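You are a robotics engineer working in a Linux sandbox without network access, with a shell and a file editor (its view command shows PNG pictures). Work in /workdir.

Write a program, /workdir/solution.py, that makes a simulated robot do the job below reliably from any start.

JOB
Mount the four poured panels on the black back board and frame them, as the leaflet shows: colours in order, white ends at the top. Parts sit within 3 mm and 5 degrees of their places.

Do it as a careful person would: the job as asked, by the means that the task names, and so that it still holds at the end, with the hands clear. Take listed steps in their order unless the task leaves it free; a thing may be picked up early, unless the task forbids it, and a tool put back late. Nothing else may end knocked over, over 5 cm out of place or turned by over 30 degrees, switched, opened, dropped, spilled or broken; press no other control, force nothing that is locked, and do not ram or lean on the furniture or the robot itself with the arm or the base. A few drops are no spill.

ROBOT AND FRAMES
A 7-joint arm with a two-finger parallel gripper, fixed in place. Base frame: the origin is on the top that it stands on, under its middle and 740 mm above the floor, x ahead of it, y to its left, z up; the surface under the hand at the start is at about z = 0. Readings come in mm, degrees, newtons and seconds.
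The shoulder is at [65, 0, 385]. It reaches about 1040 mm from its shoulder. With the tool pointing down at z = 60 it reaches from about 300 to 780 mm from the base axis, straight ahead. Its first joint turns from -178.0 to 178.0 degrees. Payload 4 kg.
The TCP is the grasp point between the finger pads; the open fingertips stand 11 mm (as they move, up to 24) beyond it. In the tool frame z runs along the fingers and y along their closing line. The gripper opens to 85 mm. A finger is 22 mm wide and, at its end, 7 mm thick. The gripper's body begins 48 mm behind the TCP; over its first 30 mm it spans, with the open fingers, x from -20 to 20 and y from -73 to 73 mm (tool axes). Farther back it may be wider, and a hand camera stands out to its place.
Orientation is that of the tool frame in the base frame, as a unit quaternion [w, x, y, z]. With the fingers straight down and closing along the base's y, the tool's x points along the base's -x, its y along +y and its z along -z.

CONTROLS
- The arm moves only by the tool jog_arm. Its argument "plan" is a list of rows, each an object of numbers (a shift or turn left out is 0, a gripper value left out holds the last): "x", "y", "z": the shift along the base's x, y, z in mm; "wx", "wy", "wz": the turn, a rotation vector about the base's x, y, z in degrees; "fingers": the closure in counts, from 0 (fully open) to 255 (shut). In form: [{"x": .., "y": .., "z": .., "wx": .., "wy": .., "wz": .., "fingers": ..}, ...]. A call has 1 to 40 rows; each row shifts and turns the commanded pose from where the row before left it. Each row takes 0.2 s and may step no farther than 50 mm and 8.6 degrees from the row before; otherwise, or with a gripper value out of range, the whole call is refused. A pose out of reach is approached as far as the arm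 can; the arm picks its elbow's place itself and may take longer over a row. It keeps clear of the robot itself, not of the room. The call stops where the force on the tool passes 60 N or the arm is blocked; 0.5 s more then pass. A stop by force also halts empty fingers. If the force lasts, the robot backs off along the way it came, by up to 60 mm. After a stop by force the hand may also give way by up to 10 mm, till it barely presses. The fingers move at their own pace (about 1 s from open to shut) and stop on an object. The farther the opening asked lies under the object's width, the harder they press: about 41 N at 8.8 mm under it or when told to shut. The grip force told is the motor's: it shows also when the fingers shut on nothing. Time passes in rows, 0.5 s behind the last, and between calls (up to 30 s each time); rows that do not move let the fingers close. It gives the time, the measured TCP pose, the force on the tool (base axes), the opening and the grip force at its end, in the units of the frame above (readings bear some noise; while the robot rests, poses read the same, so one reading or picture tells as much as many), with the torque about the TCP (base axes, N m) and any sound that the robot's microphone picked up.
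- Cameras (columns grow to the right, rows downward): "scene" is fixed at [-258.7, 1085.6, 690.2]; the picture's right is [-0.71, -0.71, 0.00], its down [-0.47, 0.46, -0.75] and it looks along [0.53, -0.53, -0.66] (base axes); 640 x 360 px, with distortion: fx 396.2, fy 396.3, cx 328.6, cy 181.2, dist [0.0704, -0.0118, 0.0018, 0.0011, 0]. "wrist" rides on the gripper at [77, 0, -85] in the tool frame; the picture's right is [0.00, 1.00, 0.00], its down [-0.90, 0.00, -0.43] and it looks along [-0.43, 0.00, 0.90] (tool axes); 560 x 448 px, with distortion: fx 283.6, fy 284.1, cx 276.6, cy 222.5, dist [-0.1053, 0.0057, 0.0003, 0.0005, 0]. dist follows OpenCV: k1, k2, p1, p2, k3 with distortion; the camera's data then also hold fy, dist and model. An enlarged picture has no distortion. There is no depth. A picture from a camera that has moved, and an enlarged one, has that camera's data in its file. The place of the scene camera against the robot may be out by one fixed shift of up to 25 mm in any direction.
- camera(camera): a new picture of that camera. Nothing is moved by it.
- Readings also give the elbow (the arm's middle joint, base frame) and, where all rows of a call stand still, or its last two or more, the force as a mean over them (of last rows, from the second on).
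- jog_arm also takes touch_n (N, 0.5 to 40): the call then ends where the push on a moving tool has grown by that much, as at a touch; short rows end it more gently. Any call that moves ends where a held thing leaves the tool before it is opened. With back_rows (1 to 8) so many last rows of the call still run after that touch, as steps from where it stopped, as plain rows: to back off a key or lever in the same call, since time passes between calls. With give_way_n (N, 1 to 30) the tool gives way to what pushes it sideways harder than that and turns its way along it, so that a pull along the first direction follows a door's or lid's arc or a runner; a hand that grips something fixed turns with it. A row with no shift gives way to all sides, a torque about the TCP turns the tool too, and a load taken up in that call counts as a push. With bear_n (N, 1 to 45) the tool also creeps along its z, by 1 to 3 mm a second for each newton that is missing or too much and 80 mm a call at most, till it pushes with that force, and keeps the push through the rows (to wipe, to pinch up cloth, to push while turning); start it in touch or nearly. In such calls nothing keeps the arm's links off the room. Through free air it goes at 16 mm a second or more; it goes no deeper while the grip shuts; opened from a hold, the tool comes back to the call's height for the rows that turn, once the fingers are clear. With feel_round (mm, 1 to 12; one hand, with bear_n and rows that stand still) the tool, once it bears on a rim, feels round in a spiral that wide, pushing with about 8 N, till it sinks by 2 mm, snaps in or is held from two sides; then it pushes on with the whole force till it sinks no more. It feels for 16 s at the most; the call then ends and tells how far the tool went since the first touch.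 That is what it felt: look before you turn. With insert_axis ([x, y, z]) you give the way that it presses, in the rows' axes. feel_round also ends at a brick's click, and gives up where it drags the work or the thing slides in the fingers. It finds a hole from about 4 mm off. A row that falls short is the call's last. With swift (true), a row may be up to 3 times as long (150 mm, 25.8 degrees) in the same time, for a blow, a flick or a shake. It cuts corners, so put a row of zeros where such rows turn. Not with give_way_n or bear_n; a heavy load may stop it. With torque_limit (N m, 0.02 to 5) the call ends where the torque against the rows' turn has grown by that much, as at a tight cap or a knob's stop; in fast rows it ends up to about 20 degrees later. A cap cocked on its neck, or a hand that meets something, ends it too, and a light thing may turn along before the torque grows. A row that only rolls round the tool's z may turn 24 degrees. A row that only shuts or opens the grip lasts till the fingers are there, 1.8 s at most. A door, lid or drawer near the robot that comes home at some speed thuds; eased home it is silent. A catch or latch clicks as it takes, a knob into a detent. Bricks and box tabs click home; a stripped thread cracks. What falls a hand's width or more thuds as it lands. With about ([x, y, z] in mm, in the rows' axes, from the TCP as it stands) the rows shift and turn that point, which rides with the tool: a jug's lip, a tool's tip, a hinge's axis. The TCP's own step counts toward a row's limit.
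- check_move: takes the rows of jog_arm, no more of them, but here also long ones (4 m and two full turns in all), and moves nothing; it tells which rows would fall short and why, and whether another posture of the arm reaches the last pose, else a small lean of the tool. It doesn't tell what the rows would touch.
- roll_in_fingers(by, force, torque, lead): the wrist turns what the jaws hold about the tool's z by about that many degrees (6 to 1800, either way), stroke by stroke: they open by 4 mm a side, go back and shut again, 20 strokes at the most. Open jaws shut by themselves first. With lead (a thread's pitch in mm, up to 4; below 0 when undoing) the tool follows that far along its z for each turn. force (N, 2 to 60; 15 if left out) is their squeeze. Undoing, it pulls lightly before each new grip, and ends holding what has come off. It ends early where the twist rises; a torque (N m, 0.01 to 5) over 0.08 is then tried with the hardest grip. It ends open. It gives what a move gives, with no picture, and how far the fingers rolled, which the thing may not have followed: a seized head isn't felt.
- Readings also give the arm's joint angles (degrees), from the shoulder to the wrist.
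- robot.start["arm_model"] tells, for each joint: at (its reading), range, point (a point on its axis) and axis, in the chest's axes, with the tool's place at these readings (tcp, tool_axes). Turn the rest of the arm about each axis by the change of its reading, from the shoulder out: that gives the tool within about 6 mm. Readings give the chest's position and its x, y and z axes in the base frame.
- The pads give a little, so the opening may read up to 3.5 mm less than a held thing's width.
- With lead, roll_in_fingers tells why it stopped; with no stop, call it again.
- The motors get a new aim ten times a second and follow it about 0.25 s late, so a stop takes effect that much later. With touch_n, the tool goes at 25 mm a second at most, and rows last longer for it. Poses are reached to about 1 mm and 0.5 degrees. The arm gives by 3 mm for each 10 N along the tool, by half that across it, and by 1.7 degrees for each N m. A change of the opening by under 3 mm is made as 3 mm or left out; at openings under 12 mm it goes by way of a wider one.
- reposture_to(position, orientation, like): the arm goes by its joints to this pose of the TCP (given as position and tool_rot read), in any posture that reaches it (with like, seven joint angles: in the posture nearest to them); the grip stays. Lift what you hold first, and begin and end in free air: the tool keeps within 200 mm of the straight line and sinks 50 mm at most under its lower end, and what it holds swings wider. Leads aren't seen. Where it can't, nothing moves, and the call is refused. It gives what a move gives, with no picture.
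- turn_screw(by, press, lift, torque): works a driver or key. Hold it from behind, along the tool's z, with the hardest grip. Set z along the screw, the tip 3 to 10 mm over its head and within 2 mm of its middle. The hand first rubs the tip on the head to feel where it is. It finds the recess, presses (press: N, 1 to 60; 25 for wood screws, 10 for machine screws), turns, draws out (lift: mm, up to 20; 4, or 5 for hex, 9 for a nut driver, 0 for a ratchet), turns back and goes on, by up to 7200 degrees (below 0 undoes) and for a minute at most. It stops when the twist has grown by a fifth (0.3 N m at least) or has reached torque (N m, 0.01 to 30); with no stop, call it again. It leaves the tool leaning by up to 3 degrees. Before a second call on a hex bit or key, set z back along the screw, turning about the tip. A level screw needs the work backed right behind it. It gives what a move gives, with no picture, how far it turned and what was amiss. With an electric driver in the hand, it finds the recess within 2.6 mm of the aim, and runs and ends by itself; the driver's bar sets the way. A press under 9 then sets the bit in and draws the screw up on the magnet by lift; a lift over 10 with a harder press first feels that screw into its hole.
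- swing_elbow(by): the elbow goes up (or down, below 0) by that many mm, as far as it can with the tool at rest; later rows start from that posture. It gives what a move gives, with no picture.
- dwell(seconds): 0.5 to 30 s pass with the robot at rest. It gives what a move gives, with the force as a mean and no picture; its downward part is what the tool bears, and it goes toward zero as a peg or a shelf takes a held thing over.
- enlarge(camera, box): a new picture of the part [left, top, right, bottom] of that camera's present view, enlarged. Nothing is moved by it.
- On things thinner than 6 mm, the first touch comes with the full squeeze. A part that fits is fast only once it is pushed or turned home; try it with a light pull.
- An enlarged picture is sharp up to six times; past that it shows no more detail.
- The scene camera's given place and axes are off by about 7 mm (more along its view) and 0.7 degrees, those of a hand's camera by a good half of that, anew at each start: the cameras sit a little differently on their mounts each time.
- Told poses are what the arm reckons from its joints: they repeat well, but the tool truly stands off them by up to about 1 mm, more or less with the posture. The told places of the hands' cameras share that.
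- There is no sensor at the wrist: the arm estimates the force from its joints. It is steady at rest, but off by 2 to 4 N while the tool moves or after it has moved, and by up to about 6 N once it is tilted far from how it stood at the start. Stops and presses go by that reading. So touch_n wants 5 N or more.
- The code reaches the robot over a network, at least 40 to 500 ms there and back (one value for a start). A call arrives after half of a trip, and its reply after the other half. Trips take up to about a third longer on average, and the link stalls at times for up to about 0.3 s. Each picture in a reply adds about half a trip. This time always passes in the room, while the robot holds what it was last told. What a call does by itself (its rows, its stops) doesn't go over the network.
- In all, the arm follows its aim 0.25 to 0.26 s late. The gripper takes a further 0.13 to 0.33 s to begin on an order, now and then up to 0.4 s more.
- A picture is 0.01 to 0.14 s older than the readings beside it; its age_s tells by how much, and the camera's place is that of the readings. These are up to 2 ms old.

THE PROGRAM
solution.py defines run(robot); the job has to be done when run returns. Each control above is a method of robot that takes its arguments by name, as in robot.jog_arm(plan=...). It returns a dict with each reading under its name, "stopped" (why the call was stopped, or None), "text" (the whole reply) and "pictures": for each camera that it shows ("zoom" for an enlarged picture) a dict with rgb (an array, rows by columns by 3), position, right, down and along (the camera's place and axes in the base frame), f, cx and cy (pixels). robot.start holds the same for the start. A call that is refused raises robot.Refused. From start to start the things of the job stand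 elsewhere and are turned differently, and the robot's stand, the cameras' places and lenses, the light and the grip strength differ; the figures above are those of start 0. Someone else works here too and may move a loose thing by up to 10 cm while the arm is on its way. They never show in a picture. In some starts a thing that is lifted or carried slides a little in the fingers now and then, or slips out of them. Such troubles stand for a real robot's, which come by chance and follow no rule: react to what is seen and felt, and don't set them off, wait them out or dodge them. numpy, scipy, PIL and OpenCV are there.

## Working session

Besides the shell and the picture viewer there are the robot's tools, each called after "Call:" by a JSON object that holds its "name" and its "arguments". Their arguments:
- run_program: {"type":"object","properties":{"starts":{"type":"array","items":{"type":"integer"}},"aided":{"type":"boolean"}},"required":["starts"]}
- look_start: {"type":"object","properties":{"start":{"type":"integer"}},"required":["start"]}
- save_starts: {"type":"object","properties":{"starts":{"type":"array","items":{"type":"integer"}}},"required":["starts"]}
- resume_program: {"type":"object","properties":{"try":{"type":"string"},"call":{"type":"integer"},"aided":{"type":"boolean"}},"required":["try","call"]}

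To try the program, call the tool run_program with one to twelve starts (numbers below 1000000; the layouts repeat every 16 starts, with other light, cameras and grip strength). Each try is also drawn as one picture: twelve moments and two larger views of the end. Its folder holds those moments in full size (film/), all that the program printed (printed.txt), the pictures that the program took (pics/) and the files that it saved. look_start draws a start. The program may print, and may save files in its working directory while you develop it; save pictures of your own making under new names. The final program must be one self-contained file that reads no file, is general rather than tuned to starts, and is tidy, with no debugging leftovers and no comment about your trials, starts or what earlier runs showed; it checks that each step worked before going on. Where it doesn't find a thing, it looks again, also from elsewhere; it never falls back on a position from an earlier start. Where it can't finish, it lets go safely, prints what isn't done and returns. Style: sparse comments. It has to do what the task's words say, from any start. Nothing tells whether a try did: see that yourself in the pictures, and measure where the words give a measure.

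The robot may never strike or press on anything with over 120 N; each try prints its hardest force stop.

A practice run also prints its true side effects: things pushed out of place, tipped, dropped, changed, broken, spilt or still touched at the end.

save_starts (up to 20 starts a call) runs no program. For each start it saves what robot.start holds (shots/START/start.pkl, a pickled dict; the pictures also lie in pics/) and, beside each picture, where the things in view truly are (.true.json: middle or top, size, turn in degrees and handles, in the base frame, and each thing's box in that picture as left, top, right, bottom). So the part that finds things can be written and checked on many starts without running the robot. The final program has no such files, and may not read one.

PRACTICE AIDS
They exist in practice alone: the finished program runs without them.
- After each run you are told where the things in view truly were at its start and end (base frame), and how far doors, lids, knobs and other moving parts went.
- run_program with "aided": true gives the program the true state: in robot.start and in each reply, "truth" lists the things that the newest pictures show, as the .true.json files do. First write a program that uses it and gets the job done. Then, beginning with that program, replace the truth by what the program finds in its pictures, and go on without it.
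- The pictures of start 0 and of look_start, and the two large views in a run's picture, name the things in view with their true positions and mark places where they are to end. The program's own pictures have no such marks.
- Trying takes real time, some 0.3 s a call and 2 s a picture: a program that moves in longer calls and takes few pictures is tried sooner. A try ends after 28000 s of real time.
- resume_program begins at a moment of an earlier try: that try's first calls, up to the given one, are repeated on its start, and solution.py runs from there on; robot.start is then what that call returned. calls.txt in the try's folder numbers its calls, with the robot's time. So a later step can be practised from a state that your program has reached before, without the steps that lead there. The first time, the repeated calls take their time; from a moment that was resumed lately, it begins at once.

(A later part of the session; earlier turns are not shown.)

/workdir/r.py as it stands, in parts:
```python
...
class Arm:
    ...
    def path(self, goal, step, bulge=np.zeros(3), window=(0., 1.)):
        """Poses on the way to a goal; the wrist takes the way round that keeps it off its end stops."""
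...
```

View /workdir/runs/044_start1105/film.png

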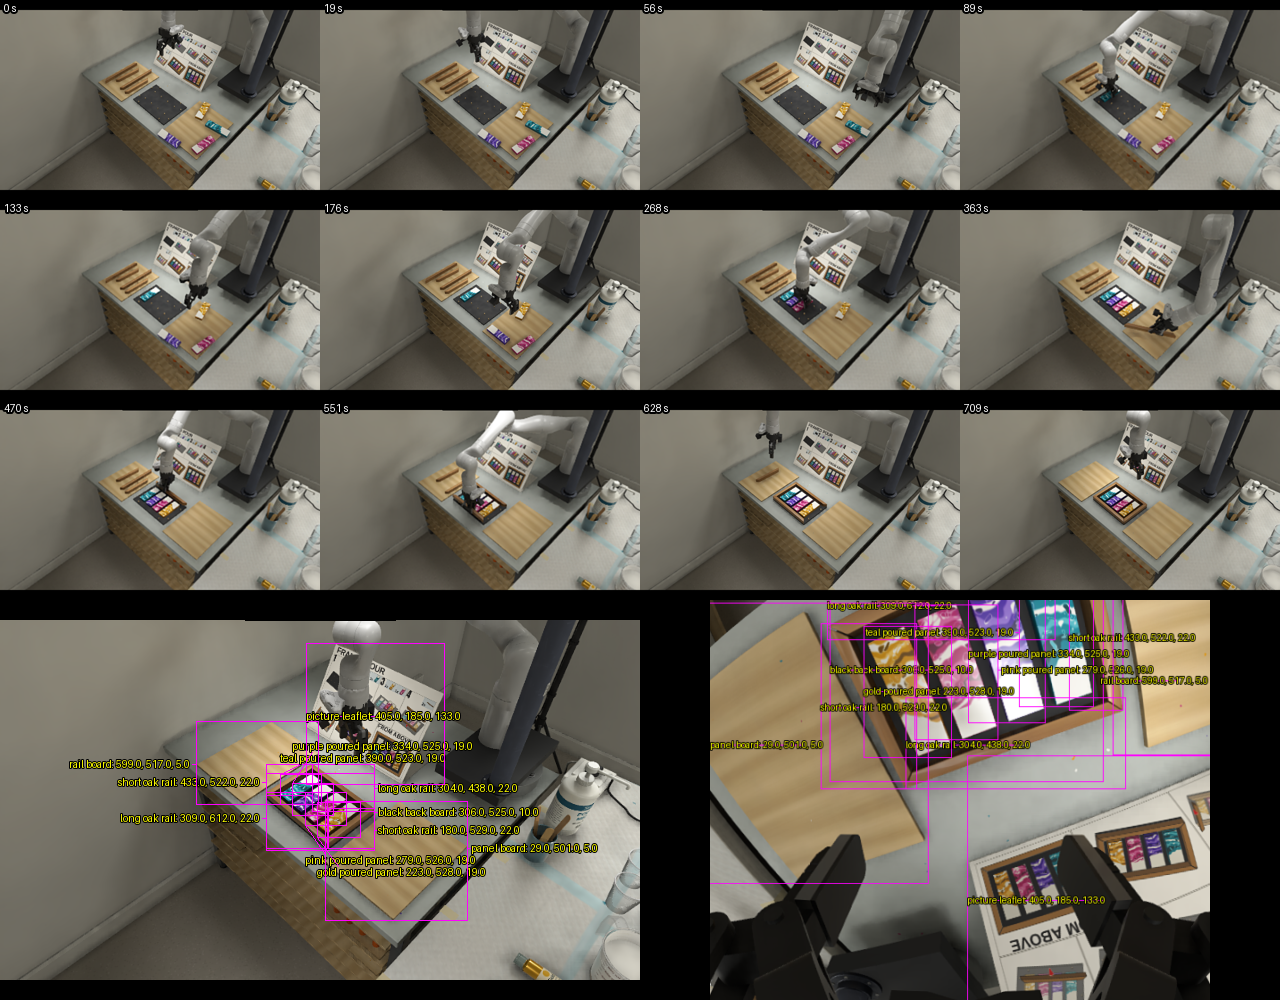

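```bash
cd /workdir && cat > drops.py <<'E'
import glob,os,sys,numpy as np
def drops(d):
    C=[l.split() for l in open(d+'/calls.txt')]
    t=np.array([0]+[float(c[1]) for c in C]); dt=np.diff(t); k=[c[3] for c in C]
    lag=np.percentile([x for x,n in zip(dt,k) if n=='camera'],20)/1.5
    out=[]; i=0
    while i<len(k):
        j=i
        while j<len(k) and k[j] in('jog_arm','swing_elbow'): j+=1
        r=dt[i:j]-lag
        for a in range(1,len(r)-4):
            if r[a]<1.15 and r[a+1]<1.15 and r[a+2]<1.8 and len(r)>=6:
                out.append((i+a,round(t[i+a]))); break
        i=j+1
    return out
for d in sorted(sum((glob.glob('runs/%s_*'%n) for n in sys.argv[1:]),[])):
    f=drops(d)
    if os.path.exists(d+'/log.txt'):
        n=sum('left the tool' in l for l in open(d+'/log.txt') if l.startswith('TROUBLE'))
        print(d[5:].replace('start',''),'%d/%d'%(len(f),n),end='; ')
    else: print('\n',d[5:],f,end='')
E
python3 drops.py 035 036 039 040 042 043; echo; python3 drops.py 044
```

```text
035_100 0/0; 035_101 0/0; 035_104 0/0; 035_105 0/0; 035_109 0/0; 035_96 0/0; 035_97 0/0; 035_99 0/0; 036_114 1/1; 036_118 0/0; 036_119 0/0; 036_122 0/0; 036_123 0/0; 036_124 4/4; 036_126 0/0; 036_127 0/0; 036_128 1/1; 036_133 0/0; 039_145 0/0; 039_148 2/2; 039_149 0/0; 039_152 0/0; 039_154 0/0; 039_155 1/1; 040_1000 0/0; 040_1001 0/0; 040_1002 0/0; 040_1003 6/6; 040_1004 0/0; 040_1005 2/2; 040_1006 0/0; 040_1007 0/0; 040_1008 1/1; 040_1009 0/0; 040_1010 1/1; 040_1011 1/1; 042_1013 1/1; 043_1013 2/2; 043_1029 0/0; 043_1045 1/1; 

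 044_start1104 []
 044_start1105 []
 044_start1106 []
 044_start1107 []
 044_start1108 [(65, 96)]
 044_start1109 []
 044_start1110 []
 044_start1111 []
 044_start1112 [(316, 428)]
 044_start1113 []
 044_start1114 []
 044_start1115 []
```

```bash
cd /workdir && cat > strip.py <<'E'
import sys,glob,cv2,numpy as np,os
d='runs/'+sys.argv[1]; t0,t1=map(float,sys.argv[2:4])
C=[l.split() for l in open(d+'/calls.txt')]
shots=[c for c in C if c[3] in('camera','enlarge')]
P=sorted(glob.glob(d+'/pics/*.png'))
print(len(shots),len(P),[os.path.basename(p) for p in P[:8]],os.path.basename(P[-1]))
by={}
for p in P: by.setdefault(int(os.path.basename(p).split('_')[0]),[]).append(p)
print(len(by))
print([(c[0],c[1],c[3][:3]) for c in C if t0<=float(c[1])<=t1])
E
python3 strip.py 044_start1105 300 368; ls runs/044_start1105/pics/*.png | sed -n '150,175p' | xargs -n1 basename | tr '\n' ' '
```

```text
180 182 ['000_scene.png', '000_wrist.png', '001_scene.png', '005_wrist.png', '006_zoom.png', '007_scene.png', '010_wrist.png', '011_zoom.png'] 461_wrist.png
181
[('171', '301.0', 'jog'), ('172', '302.9', 'jog'), ('173', '303.3', 'cam'), ('174', '308.8', 'jog'), ('175', '309.2', 'cam'), ('176', '310.6', 'jog'), ('177', '312.3', 'jog'), ('178', '312.6', 'cam'), ('179', '316.4', 'jog'), ('180', '318.1', 'jog'), ('181', '319.8', 'jog'), ('182', '321.7', 'jog'), ('183', '323.3', 'jog'), ('184', '323.7', 'cam'), ('185', '325.8', 'jog'), ('186', '326.2', 'cam'), ('187', '329.7', 'jog'), ('188', '330.0', 'cam'), ('189', '334.2', 'enl'), ('190', '337.1', 'cam'), ('191', '340.9', 'jog'), ('192', '342.8', 'jog'), ('193', '343.2', 'cam'), ('194', '345.0', 'jog'), ('195', '345.4', 'cam'), ('196', '347.8', 'jog'), ('197', '348.2', 'cam'), ('198', '350.0', 'jog'), ('199', '351.8', 'jog'), ('200', '352.1',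 'cam'), ('201', '363.3', 'jog'), ('202', '363.7', 'cam'), ('203', '366.1', 'jog')]
377_wrist.png 379_wrist.png 382_wrist.png 384_wrist.png 386_wrist.png 388_wrist.png 390_wrist.png 398_wrist.png 400_wrist.png 402_wrist.png 403_zoom.png 404_scene.png 407_wrist.png 409_wrist.png 411_wrist.png 414_wrist.png 416_wrist.png 419_wrist.png 421_wrist.png 423_wrist.png 425_wrist.png 430_wrist.png 432_wrist.png 434_wrist.png 436_wrist.png 440_wrist.png 
```

```bash
cd /workdir && cat > strip.py <<'E'
import sys,glob,cv2,numpy as np
tiles=[]
for name,calls in (('044_start1105',[188,195,200,202,'+1','+2']),('044_start1108',[64,'+1','+2']),('044_start1112',[314,'+1','+2'])):
    d='runs/'+name
    C=[l.split() for l in open(d+'/calls.txt')]
    shots=[c for c in C if c[3] in('camera','enlarge')]
    P=sorted(glob.glob(d+'/pics/*.png'))[2:]
    for c in calls:
        i=i+1 if isinstance(c,str) else max(k for k,s in enumerate(shots) if int(s[0])<=c)
        im=cv2.resize(cv2.imread(P[i]),(400,320))
        cv2.putText(im,'%s %s s'%(name[-4:],shots[i][1]),(5,18),0,.6,(0,0,255),2); tiles.append(im)
cv2.imwrite('t1.png',np.vstack([np.hstack(tiles[k:k+3]) for k in range(0,12,3)]))
E
python3 strip.py
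```

```text
(no output)
```

View /workdir/t1.png

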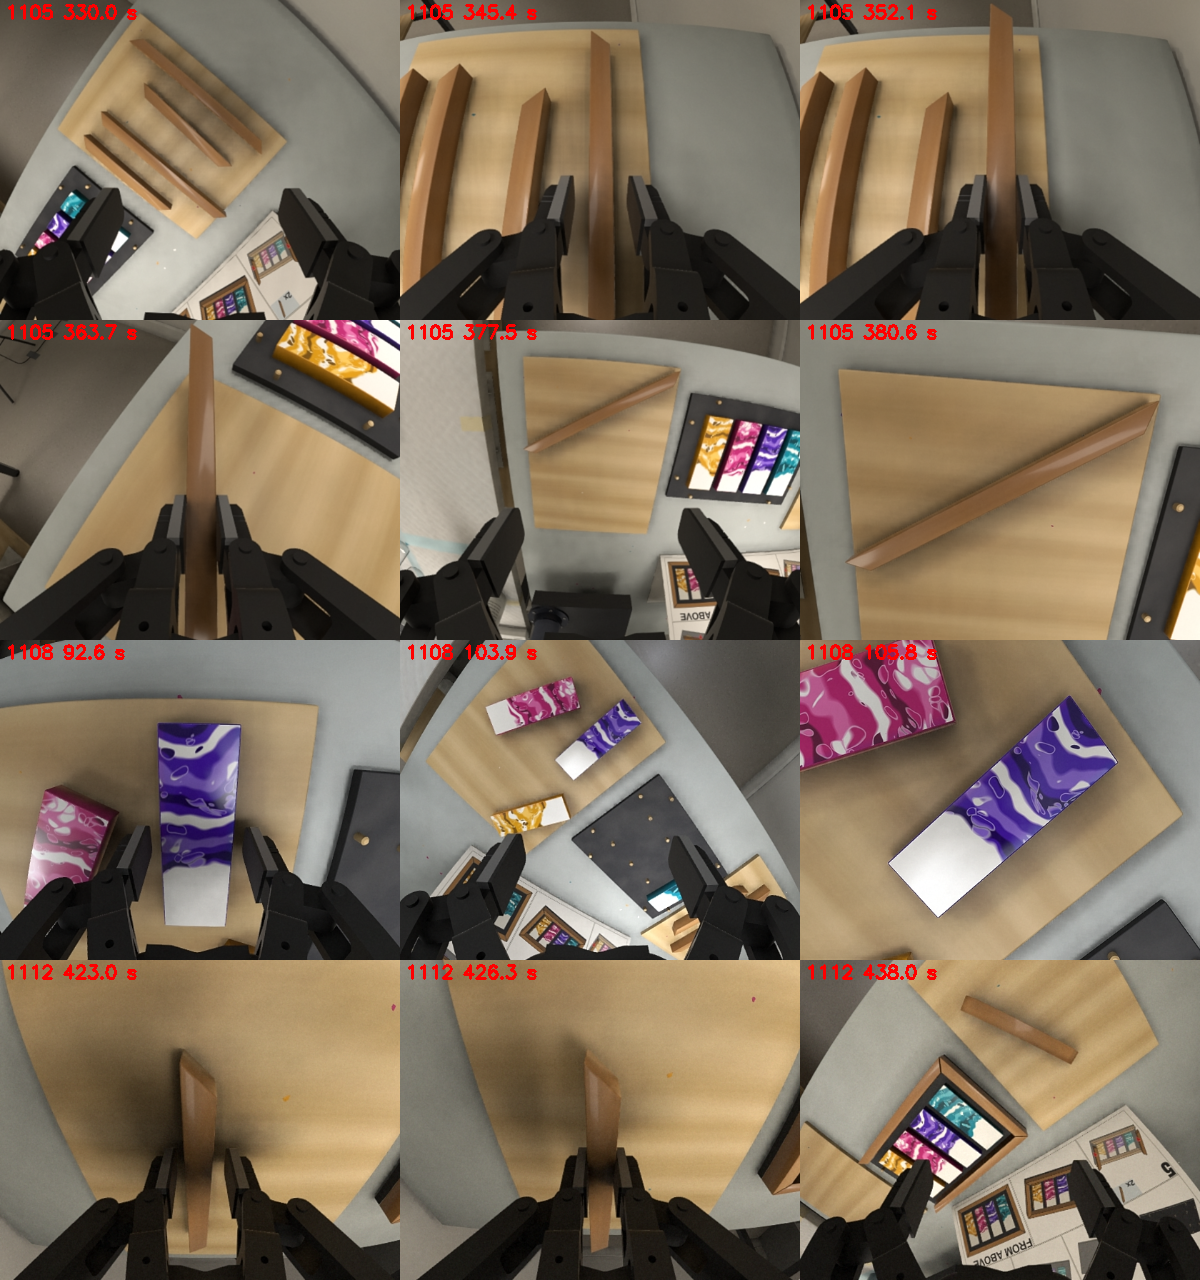

